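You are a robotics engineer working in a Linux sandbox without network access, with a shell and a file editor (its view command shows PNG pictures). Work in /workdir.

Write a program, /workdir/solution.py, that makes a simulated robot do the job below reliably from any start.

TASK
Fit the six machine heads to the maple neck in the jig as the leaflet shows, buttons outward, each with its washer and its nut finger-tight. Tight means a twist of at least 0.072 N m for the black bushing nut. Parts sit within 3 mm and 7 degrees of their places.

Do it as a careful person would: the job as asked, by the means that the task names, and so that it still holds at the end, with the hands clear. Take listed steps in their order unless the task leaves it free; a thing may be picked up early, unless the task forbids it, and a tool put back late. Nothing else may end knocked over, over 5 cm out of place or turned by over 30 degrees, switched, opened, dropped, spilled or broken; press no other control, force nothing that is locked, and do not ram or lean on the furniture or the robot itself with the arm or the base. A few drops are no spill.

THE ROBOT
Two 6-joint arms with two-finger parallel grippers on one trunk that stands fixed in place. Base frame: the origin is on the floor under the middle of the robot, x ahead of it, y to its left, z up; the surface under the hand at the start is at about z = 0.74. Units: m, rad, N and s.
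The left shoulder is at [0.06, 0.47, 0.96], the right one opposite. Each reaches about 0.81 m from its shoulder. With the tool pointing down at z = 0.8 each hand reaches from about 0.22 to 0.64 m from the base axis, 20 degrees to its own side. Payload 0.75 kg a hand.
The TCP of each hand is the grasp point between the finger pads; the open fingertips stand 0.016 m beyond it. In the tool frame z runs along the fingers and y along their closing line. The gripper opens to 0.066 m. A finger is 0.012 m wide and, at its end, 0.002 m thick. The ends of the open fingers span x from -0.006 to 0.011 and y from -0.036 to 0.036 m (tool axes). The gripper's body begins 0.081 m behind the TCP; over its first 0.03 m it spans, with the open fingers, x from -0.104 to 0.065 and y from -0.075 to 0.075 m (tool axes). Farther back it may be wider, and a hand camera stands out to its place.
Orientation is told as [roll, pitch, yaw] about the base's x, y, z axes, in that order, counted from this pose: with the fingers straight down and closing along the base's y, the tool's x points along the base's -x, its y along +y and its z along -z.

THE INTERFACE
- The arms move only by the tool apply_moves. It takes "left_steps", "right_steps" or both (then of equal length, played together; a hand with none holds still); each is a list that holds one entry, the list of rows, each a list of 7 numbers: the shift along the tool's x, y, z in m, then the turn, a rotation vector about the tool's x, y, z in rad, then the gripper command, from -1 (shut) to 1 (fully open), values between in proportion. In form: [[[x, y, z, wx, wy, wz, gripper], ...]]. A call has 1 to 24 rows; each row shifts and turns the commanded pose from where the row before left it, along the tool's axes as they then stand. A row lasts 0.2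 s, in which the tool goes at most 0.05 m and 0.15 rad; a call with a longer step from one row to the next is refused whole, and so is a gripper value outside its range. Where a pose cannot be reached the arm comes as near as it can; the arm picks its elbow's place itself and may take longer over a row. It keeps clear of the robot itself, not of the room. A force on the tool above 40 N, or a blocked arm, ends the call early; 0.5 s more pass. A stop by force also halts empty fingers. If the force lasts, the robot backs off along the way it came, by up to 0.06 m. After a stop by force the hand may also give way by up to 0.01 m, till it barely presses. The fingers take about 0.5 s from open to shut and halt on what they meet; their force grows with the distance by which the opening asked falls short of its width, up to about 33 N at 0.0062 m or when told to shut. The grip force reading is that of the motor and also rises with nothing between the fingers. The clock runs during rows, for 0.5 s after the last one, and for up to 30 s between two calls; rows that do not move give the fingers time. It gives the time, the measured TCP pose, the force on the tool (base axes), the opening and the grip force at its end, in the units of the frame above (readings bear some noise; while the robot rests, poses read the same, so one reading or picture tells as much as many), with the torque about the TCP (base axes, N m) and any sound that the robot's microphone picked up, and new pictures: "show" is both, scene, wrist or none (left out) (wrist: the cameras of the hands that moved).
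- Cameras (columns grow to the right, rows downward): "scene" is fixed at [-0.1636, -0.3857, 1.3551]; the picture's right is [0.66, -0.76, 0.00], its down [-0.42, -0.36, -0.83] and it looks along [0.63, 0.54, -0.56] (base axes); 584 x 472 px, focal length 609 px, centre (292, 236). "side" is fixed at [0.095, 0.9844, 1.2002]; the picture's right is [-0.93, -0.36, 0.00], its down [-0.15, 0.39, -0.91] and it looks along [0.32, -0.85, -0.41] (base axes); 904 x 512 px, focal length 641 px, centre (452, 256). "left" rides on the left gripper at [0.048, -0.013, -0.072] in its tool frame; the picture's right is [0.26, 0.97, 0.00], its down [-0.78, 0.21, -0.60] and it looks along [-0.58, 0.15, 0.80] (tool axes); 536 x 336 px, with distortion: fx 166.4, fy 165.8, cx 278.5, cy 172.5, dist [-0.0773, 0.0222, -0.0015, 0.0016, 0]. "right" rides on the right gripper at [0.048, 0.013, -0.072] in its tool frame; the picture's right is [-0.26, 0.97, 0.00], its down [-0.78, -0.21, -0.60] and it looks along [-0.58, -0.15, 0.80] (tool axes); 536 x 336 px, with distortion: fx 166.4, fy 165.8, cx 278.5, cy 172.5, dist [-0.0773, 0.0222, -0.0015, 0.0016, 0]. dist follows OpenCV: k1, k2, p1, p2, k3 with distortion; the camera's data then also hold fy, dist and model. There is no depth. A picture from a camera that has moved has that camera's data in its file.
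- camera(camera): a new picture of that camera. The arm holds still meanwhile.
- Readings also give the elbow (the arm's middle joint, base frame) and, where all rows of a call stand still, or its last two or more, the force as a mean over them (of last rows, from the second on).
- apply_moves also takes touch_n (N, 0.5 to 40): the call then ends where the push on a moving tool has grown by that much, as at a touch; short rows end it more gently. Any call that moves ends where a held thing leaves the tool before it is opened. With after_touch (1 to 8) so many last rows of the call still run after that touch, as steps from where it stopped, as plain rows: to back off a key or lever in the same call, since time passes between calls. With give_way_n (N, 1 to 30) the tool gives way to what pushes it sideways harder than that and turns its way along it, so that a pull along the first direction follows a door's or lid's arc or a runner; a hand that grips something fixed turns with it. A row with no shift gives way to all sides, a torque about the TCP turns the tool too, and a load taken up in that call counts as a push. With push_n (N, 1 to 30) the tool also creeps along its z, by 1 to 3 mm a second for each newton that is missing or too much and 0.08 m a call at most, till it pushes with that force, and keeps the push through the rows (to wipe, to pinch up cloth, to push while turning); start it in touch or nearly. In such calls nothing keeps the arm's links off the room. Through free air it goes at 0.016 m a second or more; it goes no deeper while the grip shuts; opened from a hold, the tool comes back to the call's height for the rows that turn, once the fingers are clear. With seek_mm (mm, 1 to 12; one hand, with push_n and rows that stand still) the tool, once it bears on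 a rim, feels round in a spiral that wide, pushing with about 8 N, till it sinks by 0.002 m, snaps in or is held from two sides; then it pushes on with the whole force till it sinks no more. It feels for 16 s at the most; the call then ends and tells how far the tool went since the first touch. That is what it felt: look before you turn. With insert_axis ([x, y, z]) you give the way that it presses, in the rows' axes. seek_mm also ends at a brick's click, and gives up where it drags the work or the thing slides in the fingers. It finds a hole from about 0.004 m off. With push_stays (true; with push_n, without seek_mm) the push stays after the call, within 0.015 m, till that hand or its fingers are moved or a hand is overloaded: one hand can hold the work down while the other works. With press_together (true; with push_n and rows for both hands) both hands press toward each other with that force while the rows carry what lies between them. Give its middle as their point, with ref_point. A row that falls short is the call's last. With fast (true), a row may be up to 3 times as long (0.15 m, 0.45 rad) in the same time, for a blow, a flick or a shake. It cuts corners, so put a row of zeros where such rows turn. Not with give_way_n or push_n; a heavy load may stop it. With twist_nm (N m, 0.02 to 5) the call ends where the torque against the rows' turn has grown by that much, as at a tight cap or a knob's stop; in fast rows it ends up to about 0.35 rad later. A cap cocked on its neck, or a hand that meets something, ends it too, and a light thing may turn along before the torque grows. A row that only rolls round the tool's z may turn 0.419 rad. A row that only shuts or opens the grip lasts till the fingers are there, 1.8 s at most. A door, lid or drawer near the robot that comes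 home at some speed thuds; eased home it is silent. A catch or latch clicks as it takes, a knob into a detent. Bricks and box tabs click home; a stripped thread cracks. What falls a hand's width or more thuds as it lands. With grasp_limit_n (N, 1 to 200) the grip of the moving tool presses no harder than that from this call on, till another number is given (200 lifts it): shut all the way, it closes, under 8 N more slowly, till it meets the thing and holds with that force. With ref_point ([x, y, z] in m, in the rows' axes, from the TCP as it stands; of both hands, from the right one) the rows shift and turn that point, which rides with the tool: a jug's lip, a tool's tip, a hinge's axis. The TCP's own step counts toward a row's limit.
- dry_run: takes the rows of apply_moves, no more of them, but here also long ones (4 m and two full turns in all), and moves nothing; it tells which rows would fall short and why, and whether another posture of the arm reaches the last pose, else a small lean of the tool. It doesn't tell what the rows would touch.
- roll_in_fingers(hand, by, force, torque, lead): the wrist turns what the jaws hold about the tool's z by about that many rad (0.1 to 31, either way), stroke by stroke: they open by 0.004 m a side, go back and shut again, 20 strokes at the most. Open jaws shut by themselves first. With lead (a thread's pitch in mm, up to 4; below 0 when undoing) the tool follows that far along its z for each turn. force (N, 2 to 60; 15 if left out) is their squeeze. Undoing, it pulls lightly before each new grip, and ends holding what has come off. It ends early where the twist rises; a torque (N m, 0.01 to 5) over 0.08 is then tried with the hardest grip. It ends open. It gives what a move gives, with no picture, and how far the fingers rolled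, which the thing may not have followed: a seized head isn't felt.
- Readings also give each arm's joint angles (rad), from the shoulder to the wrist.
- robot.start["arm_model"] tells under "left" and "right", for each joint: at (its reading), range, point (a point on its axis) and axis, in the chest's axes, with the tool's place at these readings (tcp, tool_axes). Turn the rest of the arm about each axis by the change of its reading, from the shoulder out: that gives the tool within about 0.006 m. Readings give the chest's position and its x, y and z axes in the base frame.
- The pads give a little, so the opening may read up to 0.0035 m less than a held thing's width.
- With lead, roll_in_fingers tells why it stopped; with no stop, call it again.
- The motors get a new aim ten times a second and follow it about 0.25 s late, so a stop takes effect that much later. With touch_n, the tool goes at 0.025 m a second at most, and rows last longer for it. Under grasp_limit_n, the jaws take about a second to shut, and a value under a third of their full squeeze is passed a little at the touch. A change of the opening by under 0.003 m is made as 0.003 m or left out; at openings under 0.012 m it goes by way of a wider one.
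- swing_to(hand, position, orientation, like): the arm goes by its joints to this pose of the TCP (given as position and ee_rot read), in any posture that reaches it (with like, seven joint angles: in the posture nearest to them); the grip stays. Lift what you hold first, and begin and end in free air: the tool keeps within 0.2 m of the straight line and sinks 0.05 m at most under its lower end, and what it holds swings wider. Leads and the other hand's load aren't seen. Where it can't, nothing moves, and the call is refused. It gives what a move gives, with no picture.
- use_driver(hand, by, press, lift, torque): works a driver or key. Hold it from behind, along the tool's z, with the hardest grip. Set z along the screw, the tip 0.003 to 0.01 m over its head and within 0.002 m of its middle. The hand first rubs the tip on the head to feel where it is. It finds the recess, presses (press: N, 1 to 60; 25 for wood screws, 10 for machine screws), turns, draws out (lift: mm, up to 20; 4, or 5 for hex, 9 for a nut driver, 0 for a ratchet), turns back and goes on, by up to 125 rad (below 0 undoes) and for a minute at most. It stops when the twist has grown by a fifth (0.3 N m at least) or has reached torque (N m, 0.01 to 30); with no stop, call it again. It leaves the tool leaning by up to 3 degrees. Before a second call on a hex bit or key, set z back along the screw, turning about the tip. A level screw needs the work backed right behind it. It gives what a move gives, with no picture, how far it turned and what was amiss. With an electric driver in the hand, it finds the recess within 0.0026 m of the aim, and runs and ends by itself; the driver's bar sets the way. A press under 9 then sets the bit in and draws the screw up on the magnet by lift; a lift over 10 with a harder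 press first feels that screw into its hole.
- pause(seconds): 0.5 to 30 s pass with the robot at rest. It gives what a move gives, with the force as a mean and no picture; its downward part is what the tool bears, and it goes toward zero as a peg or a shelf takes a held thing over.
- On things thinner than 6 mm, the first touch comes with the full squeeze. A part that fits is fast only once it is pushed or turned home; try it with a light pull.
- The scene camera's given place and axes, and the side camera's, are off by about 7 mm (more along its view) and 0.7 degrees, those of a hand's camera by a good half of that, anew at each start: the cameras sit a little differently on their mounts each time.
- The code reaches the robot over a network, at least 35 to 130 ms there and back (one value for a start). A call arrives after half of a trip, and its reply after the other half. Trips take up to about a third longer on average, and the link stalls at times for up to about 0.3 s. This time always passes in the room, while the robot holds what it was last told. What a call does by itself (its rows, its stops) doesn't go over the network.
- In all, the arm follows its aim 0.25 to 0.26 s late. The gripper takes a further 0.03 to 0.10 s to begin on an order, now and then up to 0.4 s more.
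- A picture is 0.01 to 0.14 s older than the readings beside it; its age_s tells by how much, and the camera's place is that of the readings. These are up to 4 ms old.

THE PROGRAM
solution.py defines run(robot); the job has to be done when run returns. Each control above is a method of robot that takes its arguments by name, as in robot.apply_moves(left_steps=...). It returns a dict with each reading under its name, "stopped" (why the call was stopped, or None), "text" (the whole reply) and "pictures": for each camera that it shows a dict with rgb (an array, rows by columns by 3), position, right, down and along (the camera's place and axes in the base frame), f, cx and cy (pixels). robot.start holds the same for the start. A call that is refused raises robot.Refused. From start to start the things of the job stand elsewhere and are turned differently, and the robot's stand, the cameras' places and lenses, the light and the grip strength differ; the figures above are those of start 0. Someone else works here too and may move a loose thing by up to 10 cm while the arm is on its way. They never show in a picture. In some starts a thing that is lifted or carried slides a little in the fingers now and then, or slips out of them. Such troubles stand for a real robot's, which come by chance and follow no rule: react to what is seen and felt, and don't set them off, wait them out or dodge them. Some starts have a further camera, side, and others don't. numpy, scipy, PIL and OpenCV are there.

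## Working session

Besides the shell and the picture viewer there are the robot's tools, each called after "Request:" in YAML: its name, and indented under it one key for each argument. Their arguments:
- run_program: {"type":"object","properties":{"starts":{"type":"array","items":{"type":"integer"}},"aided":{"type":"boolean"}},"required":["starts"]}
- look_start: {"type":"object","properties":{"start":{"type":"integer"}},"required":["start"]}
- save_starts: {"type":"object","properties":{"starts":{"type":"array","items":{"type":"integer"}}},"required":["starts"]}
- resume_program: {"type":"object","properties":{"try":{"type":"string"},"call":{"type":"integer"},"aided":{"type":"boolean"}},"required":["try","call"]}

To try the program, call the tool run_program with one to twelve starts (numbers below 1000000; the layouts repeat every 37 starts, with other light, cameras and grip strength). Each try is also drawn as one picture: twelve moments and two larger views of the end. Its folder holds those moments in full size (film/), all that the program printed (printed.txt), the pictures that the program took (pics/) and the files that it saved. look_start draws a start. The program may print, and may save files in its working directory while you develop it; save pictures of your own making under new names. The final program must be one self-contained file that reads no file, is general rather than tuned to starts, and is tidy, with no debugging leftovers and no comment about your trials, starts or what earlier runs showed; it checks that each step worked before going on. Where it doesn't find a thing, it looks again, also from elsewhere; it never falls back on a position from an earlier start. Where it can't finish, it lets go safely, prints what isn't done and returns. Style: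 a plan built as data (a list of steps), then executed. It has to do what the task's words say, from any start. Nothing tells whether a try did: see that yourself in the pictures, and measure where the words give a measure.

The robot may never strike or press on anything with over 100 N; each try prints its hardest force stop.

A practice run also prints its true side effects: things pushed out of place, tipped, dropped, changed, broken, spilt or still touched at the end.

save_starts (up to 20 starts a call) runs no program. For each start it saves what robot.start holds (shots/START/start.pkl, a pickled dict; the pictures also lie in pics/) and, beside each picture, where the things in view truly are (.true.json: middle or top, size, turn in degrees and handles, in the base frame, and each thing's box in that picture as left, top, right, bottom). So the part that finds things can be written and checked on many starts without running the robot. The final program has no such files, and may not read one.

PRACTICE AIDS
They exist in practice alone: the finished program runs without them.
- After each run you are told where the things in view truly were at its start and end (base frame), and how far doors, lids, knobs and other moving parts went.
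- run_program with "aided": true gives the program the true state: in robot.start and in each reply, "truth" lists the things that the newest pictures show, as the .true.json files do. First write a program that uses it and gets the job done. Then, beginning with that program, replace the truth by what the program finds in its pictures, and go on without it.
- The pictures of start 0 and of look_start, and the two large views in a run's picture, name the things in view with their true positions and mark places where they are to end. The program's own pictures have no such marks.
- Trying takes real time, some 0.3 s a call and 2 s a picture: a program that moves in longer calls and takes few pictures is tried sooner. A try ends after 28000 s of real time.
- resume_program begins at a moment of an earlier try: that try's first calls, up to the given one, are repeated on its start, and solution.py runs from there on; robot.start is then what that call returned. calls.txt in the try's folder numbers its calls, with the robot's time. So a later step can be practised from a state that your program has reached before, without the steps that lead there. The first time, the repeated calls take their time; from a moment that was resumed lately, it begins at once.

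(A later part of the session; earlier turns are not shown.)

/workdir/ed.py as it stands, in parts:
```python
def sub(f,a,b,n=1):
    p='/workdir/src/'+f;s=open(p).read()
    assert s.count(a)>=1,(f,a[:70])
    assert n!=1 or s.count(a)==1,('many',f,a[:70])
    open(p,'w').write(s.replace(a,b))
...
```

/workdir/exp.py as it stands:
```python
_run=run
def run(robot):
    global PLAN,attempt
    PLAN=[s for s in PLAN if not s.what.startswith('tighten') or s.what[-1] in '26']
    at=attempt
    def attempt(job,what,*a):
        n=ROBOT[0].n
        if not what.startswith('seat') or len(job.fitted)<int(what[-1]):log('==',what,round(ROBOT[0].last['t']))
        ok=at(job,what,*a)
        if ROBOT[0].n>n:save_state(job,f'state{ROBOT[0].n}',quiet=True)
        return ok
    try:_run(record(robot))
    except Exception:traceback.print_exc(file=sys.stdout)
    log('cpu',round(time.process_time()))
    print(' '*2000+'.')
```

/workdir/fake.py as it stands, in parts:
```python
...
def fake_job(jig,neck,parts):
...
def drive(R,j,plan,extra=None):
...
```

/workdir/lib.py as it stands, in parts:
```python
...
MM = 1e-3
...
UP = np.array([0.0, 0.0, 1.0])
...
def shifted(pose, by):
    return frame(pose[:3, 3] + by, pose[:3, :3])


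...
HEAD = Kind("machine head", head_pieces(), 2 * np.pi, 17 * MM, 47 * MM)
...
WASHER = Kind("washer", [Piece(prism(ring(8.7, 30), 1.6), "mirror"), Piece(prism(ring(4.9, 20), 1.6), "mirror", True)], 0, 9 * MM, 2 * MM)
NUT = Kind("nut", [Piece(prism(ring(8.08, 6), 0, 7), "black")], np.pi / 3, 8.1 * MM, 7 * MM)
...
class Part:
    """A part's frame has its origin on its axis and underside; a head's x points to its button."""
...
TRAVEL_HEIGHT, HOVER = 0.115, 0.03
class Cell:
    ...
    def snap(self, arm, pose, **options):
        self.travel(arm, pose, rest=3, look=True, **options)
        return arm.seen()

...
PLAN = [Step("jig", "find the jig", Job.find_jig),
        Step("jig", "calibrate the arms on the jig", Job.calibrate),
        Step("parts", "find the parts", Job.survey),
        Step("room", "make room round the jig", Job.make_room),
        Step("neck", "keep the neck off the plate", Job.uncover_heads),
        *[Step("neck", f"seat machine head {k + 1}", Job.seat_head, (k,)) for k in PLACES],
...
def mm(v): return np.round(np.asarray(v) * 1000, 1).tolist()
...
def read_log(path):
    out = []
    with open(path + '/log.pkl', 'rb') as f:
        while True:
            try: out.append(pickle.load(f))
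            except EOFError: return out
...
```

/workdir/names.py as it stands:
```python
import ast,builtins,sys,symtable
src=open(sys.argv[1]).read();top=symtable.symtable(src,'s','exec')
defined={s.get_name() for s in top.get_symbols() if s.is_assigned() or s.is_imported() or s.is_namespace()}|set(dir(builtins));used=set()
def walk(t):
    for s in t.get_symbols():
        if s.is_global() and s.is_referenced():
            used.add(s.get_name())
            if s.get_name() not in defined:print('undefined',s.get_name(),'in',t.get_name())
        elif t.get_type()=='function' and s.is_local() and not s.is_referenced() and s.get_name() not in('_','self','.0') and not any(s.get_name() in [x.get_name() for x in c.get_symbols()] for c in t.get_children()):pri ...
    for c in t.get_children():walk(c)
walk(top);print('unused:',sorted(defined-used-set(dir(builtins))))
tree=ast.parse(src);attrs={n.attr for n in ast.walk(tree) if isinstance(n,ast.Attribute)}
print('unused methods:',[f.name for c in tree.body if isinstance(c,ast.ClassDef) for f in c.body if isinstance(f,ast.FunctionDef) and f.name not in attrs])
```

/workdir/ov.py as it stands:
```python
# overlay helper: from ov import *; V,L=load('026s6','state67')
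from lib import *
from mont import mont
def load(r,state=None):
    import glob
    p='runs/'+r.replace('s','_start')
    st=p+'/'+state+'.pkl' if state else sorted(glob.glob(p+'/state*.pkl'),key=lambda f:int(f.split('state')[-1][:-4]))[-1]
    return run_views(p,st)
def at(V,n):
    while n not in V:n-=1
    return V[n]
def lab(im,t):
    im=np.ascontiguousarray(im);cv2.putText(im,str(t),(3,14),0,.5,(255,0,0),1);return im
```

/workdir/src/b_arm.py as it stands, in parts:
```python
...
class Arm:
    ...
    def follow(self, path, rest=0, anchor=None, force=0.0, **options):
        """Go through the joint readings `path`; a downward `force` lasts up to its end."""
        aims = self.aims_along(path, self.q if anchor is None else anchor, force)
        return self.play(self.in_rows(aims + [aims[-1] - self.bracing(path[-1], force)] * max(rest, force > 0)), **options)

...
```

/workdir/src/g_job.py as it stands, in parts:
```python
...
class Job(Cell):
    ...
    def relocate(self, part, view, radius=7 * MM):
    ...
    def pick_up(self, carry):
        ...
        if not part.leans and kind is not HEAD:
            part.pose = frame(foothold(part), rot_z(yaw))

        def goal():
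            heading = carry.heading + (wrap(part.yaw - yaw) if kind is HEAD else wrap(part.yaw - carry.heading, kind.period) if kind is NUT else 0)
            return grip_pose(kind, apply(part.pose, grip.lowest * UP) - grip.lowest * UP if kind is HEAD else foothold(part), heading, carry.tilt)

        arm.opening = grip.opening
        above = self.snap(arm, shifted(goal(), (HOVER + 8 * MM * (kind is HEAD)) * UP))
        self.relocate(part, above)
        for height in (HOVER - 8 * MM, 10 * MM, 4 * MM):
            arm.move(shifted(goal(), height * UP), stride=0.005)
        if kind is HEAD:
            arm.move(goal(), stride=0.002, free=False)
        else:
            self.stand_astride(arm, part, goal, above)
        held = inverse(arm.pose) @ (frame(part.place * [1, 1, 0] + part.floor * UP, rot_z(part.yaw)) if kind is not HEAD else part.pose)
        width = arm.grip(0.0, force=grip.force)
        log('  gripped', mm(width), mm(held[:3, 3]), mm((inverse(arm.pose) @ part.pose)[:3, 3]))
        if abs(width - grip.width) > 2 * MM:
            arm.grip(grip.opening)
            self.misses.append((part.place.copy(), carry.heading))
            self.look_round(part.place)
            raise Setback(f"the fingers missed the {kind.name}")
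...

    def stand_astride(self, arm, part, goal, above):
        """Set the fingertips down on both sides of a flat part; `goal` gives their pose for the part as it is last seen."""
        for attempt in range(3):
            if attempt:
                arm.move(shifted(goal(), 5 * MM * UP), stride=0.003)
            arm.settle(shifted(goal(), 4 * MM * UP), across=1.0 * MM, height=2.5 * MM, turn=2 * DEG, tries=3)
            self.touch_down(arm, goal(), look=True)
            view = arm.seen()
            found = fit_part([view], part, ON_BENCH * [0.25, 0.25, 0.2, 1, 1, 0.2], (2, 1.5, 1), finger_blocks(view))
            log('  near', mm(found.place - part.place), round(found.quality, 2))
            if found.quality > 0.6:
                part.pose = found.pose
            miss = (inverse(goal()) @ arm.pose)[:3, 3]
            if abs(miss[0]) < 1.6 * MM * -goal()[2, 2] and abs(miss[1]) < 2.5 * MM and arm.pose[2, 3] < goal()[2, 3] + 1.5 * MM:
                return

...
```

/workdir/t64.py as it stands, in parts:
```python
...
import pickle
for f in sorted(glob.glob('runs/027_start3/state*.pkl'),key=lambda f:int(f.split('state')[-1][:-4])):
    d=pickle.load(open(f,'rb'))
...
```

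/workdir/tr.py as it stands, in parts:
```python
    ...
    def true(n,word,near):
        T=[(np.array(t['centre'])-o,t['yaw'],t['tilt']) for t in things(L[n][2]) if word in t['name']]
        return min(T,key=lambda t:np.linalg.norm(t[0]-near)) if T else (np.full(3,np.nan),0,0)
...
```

```bash
cd /workdir && cat ed.py && python3 - <<'E'
from ed import *
sub('src/b_arm.py',"max(rest, force > 0)","max(rest, int(force > 0))")
sub('src/g_job.py',"""        above = self.snap(arm, shifted(goal(), (HOVER + 8 * MM * (kind is HEAD)) * UP))
        self.relocate(part, above)
""","""        self.relocate(part, self.snap(arm, shifted(goal(), (HOVER + 8 * MM * (kind is HEAD)) * UP)))
""")
sub('src/g_job.py',"self.stand_astride(arm, part, goal, above)","self.stand_astride(arm, part, goal)")
sub('src/g_job.py',"def stand_astride(self, arm, part, goal, above):","def stand_astride(self, arm, part, goal):")
E
grep -n "lowest_tip\|tilt_index" src/*.py; cat fake.py; cat devtools.py
```

```text
def sub(f,a,b,n=1):
    p='/workdir/src/'+f;s=open(p).read()
    assert s.count(a)>=1,(f,a[:70])
    assert n!=1 or s.count(a)==1,('many',f,a[:70])
    open(p,'w').write(s.replace(a,b))
def between(f,start,end,new):
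    """replace from `start` up to (not including) `end`; end None = end of file"""
    p='/workdir/src/'+f;s=open(p).read()
    assert s.count(start)==1,(f,start,s.count(start));i=s.index(start);j=len(s) if end is None else s.index(end,i+1)
    open(p,'w').write(s[:i]+new+s[j:])
src/g_job.py:31:def tilt_index(pose):
src/i_posts.py:92:        stroke = START_STEPS[strokes[arm][:, tilt_index(hand), np.abs(wrap(HEADINGS - hand_heading(hand))).argmin()].argmin()] * HEADINGS[1]
"""control-flow smoke test with an ideal robot and ideal perception"""
import lib
from lib import *
from scipy.spatial.transform import Rotation
S=pickle.load(open('shots/0/start.pkl','rb'))
class Fake:
    class Refused(Exception):pass
    def __init__(s):
        s.start=S;s.arms={k:Arm(FakeRobot(S),k) for k in('left','right')};s.cmd={k:a.forward(a.q+a.lead) for k,a in s.arms.items()};s.last=dict(S);s.t=0;s.n=0;s.pics=0;s.want=.013
    def apply_moves(s,show=None,grasp_limit_n=None,**kw):
        r=dict(s.last);r['stopped']=None;r['pictures']={};s.n+=1
        for k,a in s.arms.items():
            rows=kw.get(k+'_steps')
            if rows:
                assert 1<=len(rows[0])<=24;before=s.cmd[k][2,3]
                for row in rows[0]:
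                    assert np.linalg.norm(row[:3])<=.05 and np.linalg.norm(row[3:6])<=.15 and -1<=row[6]<=1,row
                    s.cmd[k]=s.cmd[k]@twist(np.array(row[:6]))
                s.t+=.2*len(rows[0])+.6
                aim=a.backward(s.cmd[k]);aim=a.q+wrap(aim-a.q);J=s.job.arms[k=='right'];d,f=J.dead_band(a.q);q=np.clip(a.q,aim-d-f,aim-d+f)
                g=sys._getframe()
                while g:
                    if g.f_code.co_name=='touch_down':
                        p=J.pose_at(q);z=g.f_locals['goal'][2,3]
                        if p[2,3]<z:q=J.joints_for(shifted(p,(z-p[2,3])*UP))
                    if g.f_code.co_name in('start_nut','tighten_nut') and any(k in g.f_locals for k in('where','widths')):
                        p=J.pose_at(q);z=J.pose[2,3]
                        if p[2,3]<z and z<.05:q=J.joints_for(shifted(p,(z-p[2,3])*UP))
                    g=g.f_back
                a.q=q;T=a.forward(a.q)
                r[k+'_position']=T[:3,3].tolist();r[k+'_ee_rot']=Rotation.from_matrix(T[:3,:3]@FINGERS_DOWN).as_euler('xyz').tolist()
                q=np.zeros(7);q[JOINTS]=a.q;r[k+'_joint angles']=q.tolist();w=(row[6]+1)/2*.066
                r[k+'_gripper_width']=w if w>0 else s.width()
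                if show:r['pictures'][k]=S['pictures'][k];s.pics+=1
        s.last=r;return r
    def width(s):
        f=sys._getframe()
        while f:
            n=f.f_code.co_name
            if n=='pick_up':s.want=f.f_locals['grip'].width
            if n=='grasp_neck':s.want=.045
            if n=='tighten_nut':
                L=f.f_locals;return .0132+.001*(L['nut'].place[2]<.0403 and 'end' in L and L['here']>L['start'])
            f=f.f_back
        return s.want
def fake_job(jig,neck,parts):
    R=Fake();lib.ROBOT[0]=R;j=R.job=Job(R)
    for a in j.arms:a.base=frame([-jig[0],-jig[1],-.74])
    lib.fit_part=lambda views,part,*a,**k:Part(part.kind,part.pose,1.0,part.floor)
    lib.seek=lambda view,part,*a,**k:(1.,part.pose)
    lib.fit_plate=lambda *a,**k:None
    lib.fit_neck=lambda v,pose,s:Part(NECK,pose,1.)
    lib.likeness=lambda v,p,h:-np.linalg.norm(p.place-(v.tips@j.hand[2])[:3,3])
    lib.spot_neck=lambda *a:(1.,neck if j.neck is None else frame(j.neck.place*[1,1,0],rot_z(j.neck.yaw)))
    lib.find_parts=lambda *a:list(j.loose or parts)
    return R,j
def drive(R,j,plan,extra=None):
    at=lib.attempt
    def attempt(job,what,*a):
        print('==',what,R.n,round(R.t),R.pics,round(time.process_time()))
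        if extra:extra(what)
        return at(job,what,*a)
    lib.attempt=attempt
    try:print('UNDONE',[s.what for s in carry_out(j,plan)])
    finally:lib.attempt=at
    j.stand_clear();print('== end',R.n,round(R.t),R.pics)
if __name__=='__main__':
    d=pickle.load(open('runs/010_start0/surveyed.pkl','rb'));K={k.name:k for k in(HEAD,WASHER,NUT)}
    parts=[Part(K[k],p) for k,p in d['loose']]
    W=[p for p in parts if p.kind is WASHER];W[0].pose=frame([-.165,-.05,.008]);W[0].floor=.008;W[1].pose=frame([-.156,.05,.005],rot_y(.6))
    R,j=fake_job((.463,-.045),frame([.128,-.014,0]),parts)
    def extra(what):
        if what=='fit washer 6':
            j.fetch(NUT,frame(POSTS[0]+NUT_SEAT*UP),j.post_costs(NUT,0,NUT_SEAT));j.recover()
    drive(R,j,PLAN[2:],extra)
from scipy.optimize import least_squares
import pickle, time, os, sys, traceback
np.set_printoptions(precision=1, suppress=True, linewidth=200)
class FakeRobot:
    def __init__(self, start): self.start = start
def mm(v): return np.round(np.asarray(v) * 1000, 1).tolist()
def dump_view(v): return dict(rgb=v.rgb.astype(np.uint8), focal=v.focal, centre=v.centre, dist=v.dist, side=v.arm.side, q=v.q, width=v.width, pose=v.pose, tips=v.tips)
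def load_view(d, arms=None):
    v = View.__new__(View); v.__dict__.update(d); v.arm = arms[d['side']] if arms else None; return v
class Recorder:
    """wraps the robot, logs every call and reply"""
    def __init__(self, robot):
        self._r, self.start, self.Refused, self.n, self.last = robot, robot.start, robot.Refused, 0, robot.start
        self._f = open('log.pkl', 'wb'); pickle.dump(('start', {}, dict(robot.start)), self._f)
    def __getattr__(self, name):
        def call(**kw):
            r = getattr(self._r, name)(**kw); self.n += 1; self.last = r
            pickle.dump((name, kw, dict(r)), self._f); self._f.flush(); return r
        return call
def read_log(path):
    out = []
    with open(path + '/log.pkl', 'rb') as f:
        while True:
            try: out.append(pickle.load(f))
            except EOFError: return out
class Replay:
    class Refused(Exception): pass
    def __init__(self, path):
        self.log = read_log(path); self.last = self.start = self.log[0][2]; self.n = 0
    def __getattr__(self, name):
        def call(**kw):
            self.n += 1
            if self.n >= len(self.log): raise SystemExit('end of log')
            assert self.log[self.n][0] == name, (self.n, name)
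            self.last = self.log[self.n][2]; return self.last
        return call
def things(reply):
    T = reply['truth']; return T['things'] if isinstance(T, dict) else T
def dev_cell(robot, cal='/workdir/v/cal0.pkl'):
    c = Cell(robot)
    for a, (e, b) in zip(c.arms, pickle.load(open(cal, 'rb'))): a.errors, a.base = e, b
    return c
def true_of(c, T, word, near):
    t = min((t for t in T if word in t['name']), key=lambda t: np.hypot(*(np.array(t['centre'][:2]) - near)))
    return apply(c.arms[0].base, np.array(t['centre']) + [.0007, .0015, .0008]), t['yaw'] * DEG
ROBOT=[None]
def log(*a): print(f"[{getattr(ROBOT[0],'n',0)}]",*a)
def record(robot):
    if not isinstance(robot,Replay): robot=Recorder(robot)
    ROBOT[0]=robot; return robot
def save_state(job,name,quiet=False):
    d=dict(cal=[(a.errors,a.base,a.lead,a.opening) for a in job.arms],loose=[(p.kind.name,p.pose,p.floor) for p in job.loose],fitted={k:p.pose for k,p in job.fitted.items()},neck=job.neck and job.neck.pose,parked=[a.side for a in job.parked],model=job.robot.start['arm_model'],n=ROBOT[0].n)
    pickle.dump(d,open(name+".pkl","wb"));quiet or log("saved",name)
def load_state(robot,path):
    d=pickle.load(open(path,'rb'));robot.start.setdefault('arm_model',d['model']);job=Job(robot);K={k.name:k for k in(HEAD,WASHER,NUT)}
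    for a,c in zip(job.arms,d['cal']):a.errors,a.base,a.lead,a.opening=c
    job.loose=[Part(K[k],p,0,*f) for k,p,*f in d["loose"]];job.fitted={k:Part(K[k[0]],p) for k,p in d['fitted'].items()};job.neck=None if d['neck'] is None else Part(NECK,d['neck']);job.parked={a for a in job.arms if a.side in d['parked']}
    return job
def run_views(path,state):
    L=read_log(path);d=pickle.load(open(state,'rb'));R=FakeRobot(L[0][2]);R.start.setdefault('arm_model',d['model']);arms={};V={}
    for s,c in zip(('left','right'),d['cal']):
        a=Arm(R,s);a.errors,a.base=c[:2];arms[s]=a
    for n,(name,kw,r) in enumerate(L):
        if n and r.get('pictures') and 'left_position' in r:
            for s in r['pictures']:
                if s in arms: arms[s].read(r);V[n]=View(r['pictures'][s],arms[s])
    return V,L
def draw(view,parts,centre=None,half=40,scale=5,hidden_by=(),trace=None):
    c=view.project(parts[0].place if centre is None else centre).round().astype(int)
    pad=cv2.copyMakeBorder(view.rgb.astype(np.uint8),half*3,half*3,half*3,half*3,cv2.BORDER_CONSTANT);x0,y0=np.clip(c,-half,[536+half,336+half])+half*2
    im=cv2.resize(pad[y0:y0+2*half,x0:x0+2*half],None,fx=scale,fy=scale,interpolation=cv2.INTER_CUBIC)
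    for part,col in zip(parts,[(255,0,0),(0,255,0),(0,0,255),(255,0,255),(0,255,255),(255,255,0)]*3):
        for _,_,px,_ in (trace or outlines)(view,part.kind.pieces,part.pose,hidden_by):
            for p in px: cv2.circle(im,tuple(np.round((p-c+half+.5)*scale-.5).astype(int).tolist()),1,col,-1)
    return im
def tru(arm,word,near,r=None,off=(.0007,.0045,.0003)):
    r=r or arm.reply
    try:T=[t for t in things(r) if word in t['name']]
    except Exception: return None
    if not T:return None
    t=min(T,key=lambda t:np.linalg.norm(apply(arm.base,np.array(t['centre'])+off)-near))
    return mm(apply(arm.base,np.array(t['centre'])+off)),t['yaw'],t['tilt']

def dump_views(views):
    try:
        n=getattr(ROBOT[0],'n',0)
        if isinstance(ROBOT[0],Recorder): pickle.dump([dump_view(v) for v in views],open(f'views{n}.pkl','wb'))
    except Exception as e: print('dump',e)Traceback (most recent call last):
  File "<stdin>", line 2, in <module>
  File "/workdir/ed.py", line 2, in sub
    p='/workdir/src/'+f;s=open(p).read()
                          ~~~~^^^
FileNotFoundError: [Errno 2] No such file or directory: '/workdir/src/src/b_arm.py'
```

```bash
cd /workdir && python3 - <<'E'
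from ed import *
sub('b_arm.py',"max(rest, force > 0)","max(rest, int(force > 0))")
sub('g_job.py',"""        above = self.snap(arm, shifted(goal(), (HOVER + 8 * MM * (kind is HEAD)) * UP))
        self.relocate(part, above)
""","""        self.relocate(part, self.snap(arm, shifted(goal(), (HOVER + 8 * MM * (kind is HEAD)) * UP)))
""")
sub('g_job.py',"self.stand_astride(arm, part, goal, above)","self.stand_astride(arm, part, goal)")
sub('g_job.py',"def stand_astride(self, arm, part, goal, above):","def stand_astride(self, arm, part, goal):")
E
sed -i '/PLAN=\[s for s in PLAN/d; s/global PLAN,attempt/global attempt/' exp.py; cat exp.py
./build.sh exp.py && python3 names.py solution.py | grep -v "unused local"; time python3 fake.py > /tmp/fake.txt 2>&1; grep -n "^==\|UNDONE\|Error\|Trace" /tmp/fake.txt | tail -50; tail -5 /tmp/fake.txt
```

```text
_run=run
def run(robot):
    global attempt
    at=attempt
    def attempt(job,what,*a):
        n=ROBOT[0].n
        if not what.startswith('seat') or len(job.fitted)<int(what[-1]):log('==',what,round(ROBOT[0].last['t']))
        ok=at(job,what,*a)
        if ROBOT[0].n>n:save_state(job,f'state{ROBOT[0].n}',quiet=True)
        return ok
    try:_run(record(robot))
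    except Exception:traceback.print_exc(file=sys.stdout)
    log('cpu',round(time.process_time()))
    print(' '*2000+'.')
undefined self in top
undefined points in top
undefined widened in top
unused: ['dev_cell', 'draw', 'least_squares', 'load_state', 'load_view', 'os', 'run_views', 'true_of']
unused methods: ['__getattr__', '__getattr__']
1:== find the parts 0 0 0 1
4:== make room round the jig 12 50 9 1
5:== keep the neck off the plate 12 50 9 2
6:== seat machine head 1 12 50 9 2
14:== seat machine head 2 34 100 14 3
22:== seat machine head 3 55 141 19 4
30:== seat machine head 4 77 192 24 4
45:== seat machine head 5 119 279 32 6
53:== seat machine head 6 141 330 37 6
61:== refine the calibration 165 388 42 7
62:== lay the heel on its rest 165 388 42 7
73:== lower the neck over the posts 185 432 45 7
99:== align the neck 216 478 56 7
101:== fit washer 1 223 500 59 7
115:== fit washer 2 251 538 65 8
125:== fit washer 3 270 567 69 9
139:== fit washer 4 294 601 75 10
149:== fit washer 5 312 628 79 11
159:== fit washer 6 331 659 83 11
189:== start nut 1 395 763 95 13
205:== tighten nut 1 421 805 100 14
222:== start nut 2 575 1080 101 15
238:== tighten nut 2 606 1130 106 16
261:== start nut 3 709 1371 107 16
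273:== tighten nut 3 733 1415 110 17
313:== start nut 4 898 1704 111 17
325:== tighten nut 4 923 1749 114 18
342:== start nut 5 1073 2028 115 18
354:== tighten nut 5 1097 2074 118 19
371:== start nut 6 1251 2356 119 19
373:== recover 1251 2356 119 21
374:== start nut 6 1251 2356 119 21
391:== tighten nut 6 1289 2449 134 21
414:UNDONE []
415:== end 1397 2699 135
[1389]   6.12 0 15 [0.1, -0.1, 0.9] [0.1, -0.1, 0.9] [0.0, -0.1, 0.9] [14.2] [13.2, 14.2] 0.04  None
[1392]   on post nut [0.0, 0.0, 40.4] 0 1.0 None
[1392]   on post nut [0.0, 0.0, 46.2] 0 1.0 None
UNDONE []
== end 1397 2699 135
real	0m21.459s
user	0m21.428s
sys	0m0.160s
```

```bash
cd /workdir && sed -n 368,392p /tmp/fake.txt | cut -c1-220; sed -n 159,205p /tmp/fake.txt | cut -c1-200; cat t40.py
```

```text
[1248]   6.06 0 15 [6.3, 6.9, 4.7] [0.3, 0.1, 4.7] [-1.9, -2.0, 4.7] [14.2] [13.2, 14.2] 0.04  None
[1251]   on post nut [0.0, 0.0, 40.4] 0 1.0 None
[1251]   on post nut [0.0, 0.0, 46.2] 0 1.0 None
== start nut 6 1251 2356 119 19
start nut 6: no nut is found within reach
== recover 1251 2356 119 21
== start nut 6 1251 2356 119 21
[1265] survey [0, 0, 0] []
[1265] carry nut 1.0 right 12 45 52 [-1.9, -154.9, 0.0] [-22.0, 42.0, 40.0]
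[1266]   hover [0.0, 0.0, 0.0] 1.0 1.0 None
[1271]   touch [-1.0, -1.7, 0.0] [-0.5 -0.   0.1]
[1271]   near [0.0, 0.0, 0.0] 1.0
[1274]   touch [-1.2, -1.9, 0.0] [-0.5 -0.   0.1]
[1274]   near [0.0, 0.0, 0.0] 1.0
[1277]   touch [-1.4, -2.0, -0.0] [-0.5 -0.   0.1]
[1277]   near [0.0, 0.0, 0.0] 1.0
[1278]   gripped 13.3 [-0.8, 0.3, 1.2] [-3.1, -0.0, -2.9]
[1280]   in hand [0.0, 0.0, 0.0] [-0. -0. -0.] 1.0 13.3 [-20.5, 43.1, 77.5] None
[1282]   over [-0.6, -1.0, 54.0] [-0.5 -0.1  0. ] None
[1283]   centred [0.1, -0.1, 54.2] [-0.5 -0.1  0. ] 13.3 None
[1286]   down [-0.2, -0.6, 45.3] [-0.5 -0.1  0. ] 13.3 None
[1287]   stirred [0.1, -0.2, 45.3] [-0.5 -0.1  0. ] 13.3 None
[1288]   turned 90 [0.2, -0.3, 45.3] [-0.5 -0.1  0. ] 13.3 None
== tighten nut 6 1289 2449 134 21
[1289] strokes 1.4 right 120.0 12 112
== fit washer 6 331 659 83 11
[331] carry nut 0.0 right 0 52 -7 [-132.8, -140.6, -0.6] [22.0, -42.0, 40.0]
[333]   hover [0.0, 0.0, 0.0] 1.0 1.0 None
[338]   touch [-0.8, -0.9, -0.0] [-0.4 -0.   0.2]
[338]   near [0.0, 0.0, 0.0] 1.0
[339]   gripped 13.3 [-1.2, -0.2, -0.0] [-2.0, -0.3, -2.1]
[341]   in hand [0.0, 0.0, 0.0] [-0.  0.  0.] 1.0 13.3 [-130.3, 73.9, 19.1] None
[344]   touch [-1.1, -2.3, -0.0] [-0.4 -0.1  0.1]
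[345]   touch [-2.3, -4.5, -0.0] [-0.4 -0.1  0.1]
[348] carry washer 5.9 left 0 0 -60 [-156.0, 50.0, 5.0] [-130.0, 15.0, 0.0]
[353]   hover [0.0, 0.0, 0.0] 1.0 1.0 None
[358]   touch [-0.4, 2.3, 0.0] [ 0.  -0.4 -0.3]
[358]   near [0.0, 0.0, 0.0] 1.0
[359]   gripped 16.2 [5.6, -2.3, -0.0] [5.2, -2.9, -10.2]
[361]   in hand [0.0, 0.0, 0.0] [-0.  0. -0.] 1.0 16.2 [-130.0, 17.0, 17.3] None
[364]   touch [-0.7, 2.5, 0.0] [ 0.  -0.5 -0.3]
[365]   touch [-1.8, 4.5, -0.0] [ 0.  -0.5 -0.3]
[368] carry washer 0.3 right 6 52 0 [-131.8, 19.6, 0.0] [-22.0, 42.0, 38.0]
[373]   hover [0.0, 0.0, 0.0] 1.0 1.0 None
[378]   touch [-1.2, -1.7, 0.0] [-0.4 -0.   0.1]
[378]   near [0.0, 0.0, 0.0] 1.0
[381]   touch [-1.3, -1.9, 0.0] [-0.4 -0.   0.1]
[381]   near [0.0, 0.0, 0.0] 1.0
[384]   touch [-1.4, -2.0, 0.0] [-0.4 -0.   0.1]
[384]   near [0.0, 0.0, 0.0] 1.0
[385]   gripped 16.2 [-0.4, 0.1, 0.6] [-2.1, 0.2, -4.5]
[389]   in hand [0.0, 0.0, 0.0] [0. 0. 0.] 1.0 16.2 [-22.5, 41.0, 73.2] None
[391]   over [-0.5, -0.9, 54.3] [-0.5 -0.1  0. ] None
[392]   centred [0.1, -0.1, 54.4] [-0.5 -0.1  0. ] 16.2 None
[395]   on post washer [0.0, 0.0, 38.5] 0 1.0 None
== start nut 1 395 763 95 13
[395] carry nut 0.6 right 0 45 45 [-1.9, -154.9, -0.3] [22.0, -42.0, 40.0]
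[398]   hover [0.0, 0.0, 0.0] 1.0 1.0 None
[403]   touch [-1.5, -1.1, -0.0] [-0.5 -0.   0.1]
[403]   near [0.0, 0.0, 0.0] 1.0
[406]   touch [-1.6, -1.2, 0.0] [-0.5 -0.   0.1]
[406]   near [0.0, 0.0, 0.0] 1.0
[409]   touch [-1.8, -1.2, -0.0] [-0.5 -0.   0.1]
[409]   near [0.0, 0.0, 0.0] 1.0
[410]   gripped 13.3 [-2.1, -0.5, -0.0] [-2.9, -0.6, -4.3]
[412]   in hand [0.0, 0.0, 0.0] [-0.  0. -0.] 1.0 13.3 [21.2, -42.9, 73.7] None
[414]   over [-0.7, -0.8, 54.3] [-0.6 -0.1  0. ] None
[415]   centred [0.1, -0.1, 54.2] [-0.6 -0.1  0. ] 13.3 None
[418]   down [-0.3, -0.4, 45.5] [-0.6 -0.1  0. ] 13.3 None
[419]   stirred [0.1, -0.1, 45.5] [-0.6 -0.1  0. ] 13.3 None
[420]   turned 90 [-0.0, -0.1, 46.0] [-0.6 -0.1  0. ] 13.3 None
== tighten nut 1 421 805 100 14
from ov import *
import glob
r=sys.argv[1];p='runs/'+r.replace('s','_start');L=read_log(p);R=FakeRobot(L[0][2]);job=load_state(R,p+'/state39.pkl')
print(mm(job.arms[0].root),mm(job.arms[1].root))
g=job.ground()
for seat in SEATS:
    print(mm(seat[:2,3]),[(a.side,round(float(c.min()),1),np.isfinite(c).sum(1).tolist()) for a in job.arms for c in [grip_costs(a,HEAD,seat[:3,3],g)]])
for p in job.loose:
    if p.kind is HEAD:print(mm(p.place),round(p.yaw/DEG),[(a.side,round(float(c.min()),1),np.isfinite(c).sum(1).tolist()) for a in job.arms for c in [taking_costs(a,p,job.ground(p))]])
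print([mm(s) for s in job.free_spots(HEAD,g)])
for s in job.free_spots(HEAD,g):print(mm(s),[(a.side,round(float(c.min()),1),np.isfinite(c).sum(1).tolist()) for a in job.arms for c in [grip_costs(a,HEAD,s,g)]])
```

```bash
cd /workdir && nproc && free -g | head -2 && ls shots | tr '\n' ' ' && ls shots/7 shots/7/pics && python3 - <<'E'
import json,glob
for f in sorted(glob.glob('shots/7/pics/*.true.json'))[:1]:
    T=json.load(open(f));print(f);T=T['things'] if isinstance(T,dict) else T
    for t in T:print({k:v for k,v in t.items() if k!='box'})
E
ls runs | tr '\n' ' '
```

```text
2
               total        used        free      shared  buff/cache   available
Mem:               3           0           3           0           0           3
0 1 10 11 12 13 14 15 16 17 18 19 2 20 21 22 23 24 25 26 27 28 29 3 30 31 32 33 34 35 36 4 5 6 7 8 9 shots/7:
pics
start.pkl

shots/7/pics:
000_left.json
000_left.png
000_left.true.json
000_right.json
000_right.png
000_right.true.json
000_scene.json
000_scene.png
000_scene.true.json
000_side.json
000_side.png
000_side.true.json
shots/7/pics/000_left.true.json
{'name': 'maple guitar neck', 'centre': [0.734, 0.256, 0.753], 'size': [0.662, 0.074, 0.027], 'yaw': -89.0, 'tilt': 0, 'foot_top_z': [0.74, 0.767]}
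{'name': 'black machine head', 'centre': [0.565, 0.598, 0.763], 'size': [0.021, 0.052, 0.047], 'yaw': -127.0, 'tilt': 0, 'foot_top_z': [0.74, 0.787]}
{'name': 'steel washer', 'centre': [0.531, 0.184, 0.741], 'size': [0.018, 0.018, 0.002], 'yaw': 79.0, 'tilt': 0, 'foot_top_z': [0.74, 0.742]}
{'name': 'black machine head', 'centre': [0.486, 0.253, 0.763], 'size': [0.021, 0.052, 0.047], 'yaw': -166.0, 'tilt': 0, 'foot_top_z': [0.74, 0.787]}
{'name': 'steel washer', 'centre': [0.49, 0.006, 0.741], 'size': [0.018, 0.018, 0.002], 'yaw': 89.0, 'tilt': 0, 'foot_top_z': [0.74, 0.742]}
{'name': 'black machine head', 'centre': [0.506, 0.347, 0.763], 'size': [0.021, 0.052, 0.047], 'yaw': -26.0, 'tilt': 0, 'foot_top_z': [0.74, 0.787]}
{'name': 'steel washer', 'centre': [0.486, 0.118, 0.741], 'size': [0.018, 0.018, 0.002], 'yaw': 111.0, 'tilt': 0, 'foot_top_z': [0.74, 0.742]}
{'name': 'black machine head', 'centre': [0.423, 0.254, 0.763], 'size': [0.021, 0.052, 0.047], 'yaw': -79.0, 'tilt': 0, 'foot_top_z': [0.74, 0.787]}
{'name': 'steel washer', 'centre': [0.488, -0.068, 0.741], 'size': [0.018, 0.018, 0.002], 'yaw': 95.0, 'tilt': 0, 'foot_top_z': [0.74, 0.742]}
{'name': 'black machine head', 'centre': [0.441, 0.425, 0.763], 'size': [0.021, 0.052, 0.047], 'yaw': 102.0, 'tilt': 0, 'foot_top_z': [0.74, 0.787]}
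{'name': 'steel washer', 'centre': [0.43, -0.046, 0.741], 'size': [0.018, 0.018, 0.002], 'yaw': 88.0, 'tilt': 0, 'foot_top_z': [0.74, 0.742]}
{'name': 'black machine head', 'centre': [0.5, 0.457, 0.763], 'size': [0.021, 0.052, 0.047], 'yaw': -8.0, 'tilt': 0, 'foot_top_z': [0.74, 0.787]}
{'name': 'steel washer', 'centre': [0.49, -0.186, 0.741], 'size': [0.018, 0.018, 0.002], 'yaw': 60.0, 'tilt': 0, 'foot_top_z': [0.74, 0.742]}
{'name': 'black bushing nut', 'centre': [0.516, -0.028, 0.743], 'size': [0.014, 0.016, 0.007], 'yaw': 179.0, 'tilt': 0, 'foot_top_z': [0.74, 0.747]}
{'name': 'black bushing nut', 'centre': [0.452, 0.184, 0.743], 'size': [0.014, 0.016, 0.007], 'yaw': -155.0, 'tilt': 0, 'foot_top_z': [0.74, 0.747]}
{'name': 'black bushing nut', 'centre': [0.531, 0.121, 0.743], 'size': [0.014, 0.016, 0.007], 'yaw': -150.0, 'tilt': 0, 'foot_top_z': [0.74, 0.747]}
003_start0 004_start0 005_start0 006_start0 007_start0 008_start0 009_start10 009_start12 009_start23 009_start26 009_start32 009_start7 010_start0 011_start0 012_start0 013_start0 014_start0 015_start0 016_start0 017_start0 018_start0 019_start0 020_start0 021_start0 022_start0 023_start0 024_start0 026_start1 026_start10 026_start12 026_start17 026_start2 026_start20 026_start25 026_start32 026_start36 026_start6 026_start7 026_start9 027_start11 027_start12 027_start17 027_start20 027_start22 027_start23 027_start25 027_start27 027_start3 027_start31 027_start4 027_start7 
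```

```bash
cd /workdir && cat > t70.py <<'E'
"""fake run from the surveyed state of a real run; prints costs"""
import fake,lib,glob,re,io,contextlib
from fake import *
for r in sys.argv[1:]:
    p='runs/'+r.replace('s','_start');states=sorted(glob.glob(p+'/state*.pkl'),key=lambda f:int(re.findall(r'state(\d+)',f)[0]))
    d=next(d for d in map(lambda f:pickle.load(open(f,'rb')),states) if d['loose']);K={k.name:k for k in(HEAD,WASHER,NUT)}
    parts=[Part(K[k],q,1.0,*f) for k,q,*f in d['loose']];base=d['cal'][0][1]
    R,j=fake_job(-base[:2,3],d['neck'],parts)
    S2=read_log(p)[0][2] if 0 else None
    out=io.StringIO()
    with contextlib.redirect_stdout(out):
        try:drive(R,j,PLAN[2:])
        except Exception:traceback.print_exc(file=sys.stdout)
    T=out.getvalue();open('/tmp/f_'+r+'.txt','w').write(T)
    print(r,mm(-base[:2,3]),len(parts))
    print('  carry',' '.join(f"{k[:1] if k!='machine head' else 'h'}{c}{s[0]}{t}" for k,c,s,t in re.findall(r'carry (machine head|head|washer|nut) ([\d.inf]+) (\w+) (\d+)',T)))
    print('  hold',re.findall(r'hold (.*)',T));print('  strokes',re.findall(r'strokes (.*)',T));print('  turned',re.findall(r'turned (\d+)',T))
    for l in T.splitlines():
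        if re.match(r'[a-zA-Z].*: |UNDONE|== end|Trace|\w+Error',l):print('  ',l[:200])
E
(python3 t70.py 027s7 027s17 026s36 027s27 027s25 > /tmp/a.txt 2>&1 & python3 t70.py 026s9 027s23 027s31 027s22 027s3 > /tmp/b.txt 2>&1; wait); cat /tmp/a.txt /tmp/b.txt
```

```text
027s7 [613.6, -44.6] 18
  carry h8.3l6 h5.2r48 h6.5l6 h3.4r42 h3.2l36 h5.6l12 h2.1r30 h5.8l12 h1.7r30 h5.6l12 h2.5r30 w2.4r36 w3.2r42 w4.9r48 w3.8r24 w4.7l48 w3.2l42 n4.0r36 n5.7r42
  hold ['2.05 0.52 0 24', '1.33 0.17 40 12']
  strokes ['4.2 right 60.0 42 60', '5.4 right 45.0 42 60']
  turned ['30', '30']
   Traceback (most recent call last):
   TypeError: unsupported operand type(s) for -: 'NoneType' and 'float'
027s17 [563.4, -44.5] 18
  carry h2.9l36 h4.7l0 h1.7r30 h1.9l30 h4.2l0 h1.2r24 h4.1l42 h4.4l0 h1.3r24 w1.1r24 w1.6r30 w2.6r36 w1.1r12 w1.8r18 w3.4r30 n2.1r24 n3.3r36 n4.9r36
  hold ['0.52 0.52 0 9', '0.43 0.17 20 3']
  strokes ['2.7 right 60.0 24 68', '3.7 right 45.0 30 60', '4.8 left 45.0 42 338']
  turned ['60', '60', '30']
   Traceback (most recent call last):
   TypeError: unsupported operand type(s) for -: 'NoneType' and 'float'
026s36 [561.7, 5.9] 18
  carry h2.6l36 h5.0l48 h1.9l24 h1.5l24 h4.9l12 h0.7r18 h1.1l18 w1.7r30 w2.4l36 w1.8l30 w1.0r18 w1.5l24 w2.8r36 n3.2r30 n4.3l36 n3.0l30 n2.6r24 n2.8l30 n2.1l18
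  hold ['0.7 0.52 0 12', '0.36 0.17 20 0']
  strokes ['3.8 right 60.0 36 68', '4.5 left 60.0 42 345', '3.4 left 60.0 30 352', '2.7 right 60.0 24 75', '2.9 left 60.0 30 345', '2.7 left 60.0 24 345']
  turned ['30', '30', '60', '60', '60', '60']
   UNDONE []
   == end 1973 3085 121
027s27 [562.4, 4.5] 18
  carry h2.6l36 h4.7l0 h1.6r30 h1.9l30 h1.8l24 h3.6l42 h1.1l18 w1.6r30 w2.4l36 w1.9l30 w1.0r18 w2.2l24 w1.8l18 n3.4r30 n4.6l36 n3.3l30 n2.2r24 n2.8l30 n2.3l24
  hold ['0.76 0.52 0 12', '0.36 0.17 20 0']
  strokes ['3.8 right 60.0 36 68', '4.7 left 60.0 42 345', '3.5 left 60.0 30 352', '2.7 right 60.0 24 75', '3.0 left 60.0 30 345', '2.7 left 60.0 24 345']
  turned ['30', '30', '60', '60', '60', '60']
   UNDONE []
   == end 1999 3108 117
027s25 [564.0, 2.6] 18
  carry h2.8l36 h4.9l0 h1.9r30 h1.9l30 h2.0l30 h3.7l42 h1.0l18 w1.7r30 w2.5l36 w1.9l30 w1.8r18 w1.9l30 w1.5l18 n3.4r36 n4.9l36
  hold ['0.76 0.52 0 12', '0.36 0.17 20 0']
  strokes ['3.8 right 60.0 36 68', '4.8 right 45.0 42 68']
  turned ['60', '30']
   Traceback (most recent call last):
   TypeError: unsupported operand type(s) for -: 'NoneType' and 'float'
026s9 [564.5, 54.4] 18
  carry h2.5l36 h1.7l24 h1.4l24 h1.0l18 h1.0l18 h0.7l12 w2.5l36 w1.8l30 w1.0l18 w1.4l24 w0.8l18 w1.1l18 n4.1l36 n2.7l30 n2.1l24 n2.8l30 n1.9l18 n1.2l12
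  hold ['0.96 0.52 0 15', '0.37 0.17 20 0']
  strokes ['4.3 left 60.0 42 352', '3.1 left 60.0 30 352', '2.7 left 60.0 24 352', '2.9 left 60.0 30 345', '2.6 left 60.0 18 352', '1.5 left 120.0 18 22']
  turned ['30', '60', '60', '60', '60', '90']
   UNDONE []
   == end 1655 2782 118
027s23 [568.5, -97.6] 18
  carry h5.2l12 h1.7r24 h4.3l12 h0.8r18 h3.5l42 h4.0l12 h0.4r12 h4.2l12 h0.6r12 h4.0l12 h0.3r6 w0.6r12 w1.3r18 w1.8r30 w0.8r6 w2.3r18 w3.2l42 n1.4r18 n2.2r24 n2.9r30 n0.8r6 n1.1r12 n3.6r36
  hold ['0.85 0.52 0 15', '0.66 0.17 35 3']
  strokes ['2.1 right 120.0 30 90', '2.7 right 60.0 24 68', '3.3 right 60.0 30 68', '1.2 right 120.0 6 98', '1.5 right 120.0 18 98', '2.7 right 60.0 24 68']
  turned ['90', '60', '60', '90', '90', '90']
   UNDONE []
   == end 1476 2757 139
027s31 [519.5, 4.8] 18
  carry h1.5l24 h3.5l36 h1.0l18 h0.8l18 h2.3l24 h0.7l12 w1.1r18 w1.6r30 w0.9l18 w0.4r12 w1.0l18 w1.8r30 n2.0r24 n2.6l30 n2.1l24 n1.2r12 n2.0l18 n2.5l30
  hold ['0.16 0.48 0 0', '0.36 0.17 20 0']
  strokes ['2.7 right 60.0 24 75', '3.0 left 60.0 30 345', '2.7 left 60.0 24 345', '1.7 right 120.0 18 105', '2.6 left 60.0 18 345', '1.5 left 120.0 18 15']
  turned ['60', '60', '60', '90', '60', '90']
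   UNDONE []
   == end 1621 2795 118
027s22 [506.3, 7.2] 18
  carry h1.4l24 h3.0l30 h0.9l12 h1.0l12 h1.7l24 h0.6l12 w0.7r18 w1.3l24 w0.9l18 w0.4r12 w0.9l18 w0.9l6 n1.9r18 n2.6l24 n1.8l18 n1.5r18 n1.8l18 n0.8l6
  hold ['0.16 0.44 0 0', '0.37 0.17 20 0']
  strokes ['2.7 right 60.0 24 75', '2.9 left 60.0 30 345', '2.4 left 60.0 18 345', '1.5 right 120.0 18 105', '2.4 left 120.0 30 15', '1.3 left 120.0 12 15']
  turned ['60', '60', '60', '90', '60', '90']
   UNDONE []
   == end 1431 2661 110
027s3 [466.6, -44.8] 18
  carry h1.0l18 h0.6l12 h2.1l30 h3.1l0 h0.1r0 h1.3l18 h3.6l30 w0.0r0 w0.4r6 w0.9l18 w0.0r0 w0.9l18 w1.1l12 n0.6r0 n1.0r12 n1.6r18 n0.6r0 n0.6r0 n1.5l18
  hold ['0.15 0.44 0 0', '0.36 0.17 20 0']
  strokes ['0.8 right 180.0 0 135', '1.4 right 120.0 12 105', '2.4 right 60.0 18 75', '0.8 right 180.0 0 135', '0.8 right 180.0 0 135', '1.5 right 120.0 12 112']
  turned ['90', '90', '60', '90', '90', '90']
   UNDONE []
   == end 1372 2616 117
```

```bash
cd /workdir && tail -32 /tmp/f_027s7.txt | cut -c1-200;  tail -22 /tmp/f_027s25.txt | cut -c1-200
```

```text
[803]   1.54 0 45 [-1.7, -0.9, 1.8] [-1.2, -1.1, 1.8] [-1.3, -2.5, 1.8] [13.2] [13.2] 0.04  None
[811]   1.67 15 45 [0.4, 0.2, 1.8] [-0.9, -1.5, 1.8] [-0.4, -1.2, 1.8] [13.2] [13.2] 0.04  None
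[819]   1.75 0 45 [-1.9, -1.2, 1.8] [-0.7, -1.5, 1.8] [-1.2, -2.7, 1.8] [13.2] [13.2] 0.04  None
[827]   1.88 0 45 [-2.2, -1.4, 1.8] [-0.2, -0.5, 1.8] [-0.4, -2.0, 1.8] [13.2] [13.2] 0.04  None
[835]   2.00 15 45 [-1.3, -0.9, 1.8] [-1.4, -1.5, 1.8] [-0.5, -1.6, 1.8] [13.2] [13.2] 0.04  None
Traceback (most recent call last):
  File "/workdir/t70.py", line 12, in <module>
    try:drive(R,j,PLAN[2:])
        ~~~~~^^^^^^^^^^^^^^
  File "/workdir/fake.py", line 64, in drive
    try:print('UNDONE',[s.what for s in carry_out(j,plan)])
                                        ~~~~~~~~~^^^^^^^^
  File "/workdir/lib.py", line 2108, in carry_out
    if attempt(job, step.what, step.action, *step.arguments):
       ~~~~~~~^^^^^^^^^^^^^^^^^^^^^^^^^^^^^^^^^^^^^^^^^^^^^^
  File "/workdir/fake.py", line 62, in attempt
    return at(job,what,*a)
  File "/workdir/lib.py", line 2096, in attempt
    action(job, *arguments)
    ~~~~~~^^^^^^^^^^^^^^^^^
  File "/workdir/lib.py", line 2040, in tighten_nut
    arm.settle(at(start), across=1.5 * MM, height=1.5 * MM, turn=2 * DEG, tries=4)
    ~~~~~~~~~~^^^^^^^^^^^^^^^^^^^^^^^^^^^^^^^^^^^^^^^^^^^^^^^^^^^^^^^^^^^^^^^^^^^^
  File "/workdir/lib.py", line 344, in settle
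    self.play(self.in_rows([aim]))
    ~~~~~~~~~^^^^^^^^^^^^^^^^^^^^^
  File "/workdir/lib.py", line 260, in play
    reply = self.robot.apply_moves(**{self.side + "_steps": [self.rows(batch)]}, **show, **options)
  File "/workdir/fake.py", line 20, in apply_moves
    aim=a.backward(s.cmd[k]);aim=a.q+wrap(aim-a.q);J=s.job.arms[k=='right'];d,f=J.dead_band(a.q);q=np.clip(a.q,aim-d-f,aim-d+f)
                                          ~~~^~~~
TypeError: unsupported operand type(s) for -: 'NoneType' and 'float'
    if attempt(job, step.what, step.action, *step.arguments):
       ~~~~~~~^^^^^^^^^^^^^^^^^^^^^^^^^^^^^^^^^^^^^^^^^^^^^^
  File "/workdir/fake.py", line 62, in attempt
    return at(job,what,*a)
  File "/workdir/lib.py", line 2096, in attempt
    action(job, *arguments)
    ~~~~~~^^^^^^^^^^^^^^^^^
  File "/workdir/lib.py", line 2038, in tighten_nut
    arm.move(*sweep(here, start), free=False)
    ~~~~~~~~^^^^^^^^^^^^^^^^^^^^^^^^^^^^^^^^^
  File "/workdir/lib.py", line 326, in move
    return self.follow(self.line(goals, stride), **options)
           ~~~~~~~~~~~^^^^^^^^^^^^^^^^^^^^^^^^^^^^^^^^^^^^^
  File "/workdir/lib.py", line 318, in follow
    return self.play(self.in_rows(aims + [aims[-1] - self.bracing(path[-1], force)] * max(rest, int(force > 0))), **options)
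           ~~~~~~~~~^^^^^^^^^^^^^^^^^^^^^^^^^^^^^^^^^^^^^^^^^^^^^^^^^^^^^^^^^^^^^^^^^^^^^^^^^^^^^^^^^^^^^^^^^^^^^^^^^^^^^^^^
  File "/workdir/lib.py", line 260, in play
    reply = self.robot.apply_moves(**{self.side + "_steps": [self.rows(batch)]}, **show, **options)
  File "/workdir/fake.py", line 20, in apply_moves
    aim=a.backward(s.cmd[k]);aim=a.q+wrap(aim-a.q);J=s.job.arms[k=='right'];d,f=J.dead_band(a.q);q=np.clip(a.q,aim-d-f,aim-d+f)
                                          ~~~^~~~
TypeError: unsupported operand type(s) for -: 'NoneType' and 'float'
```

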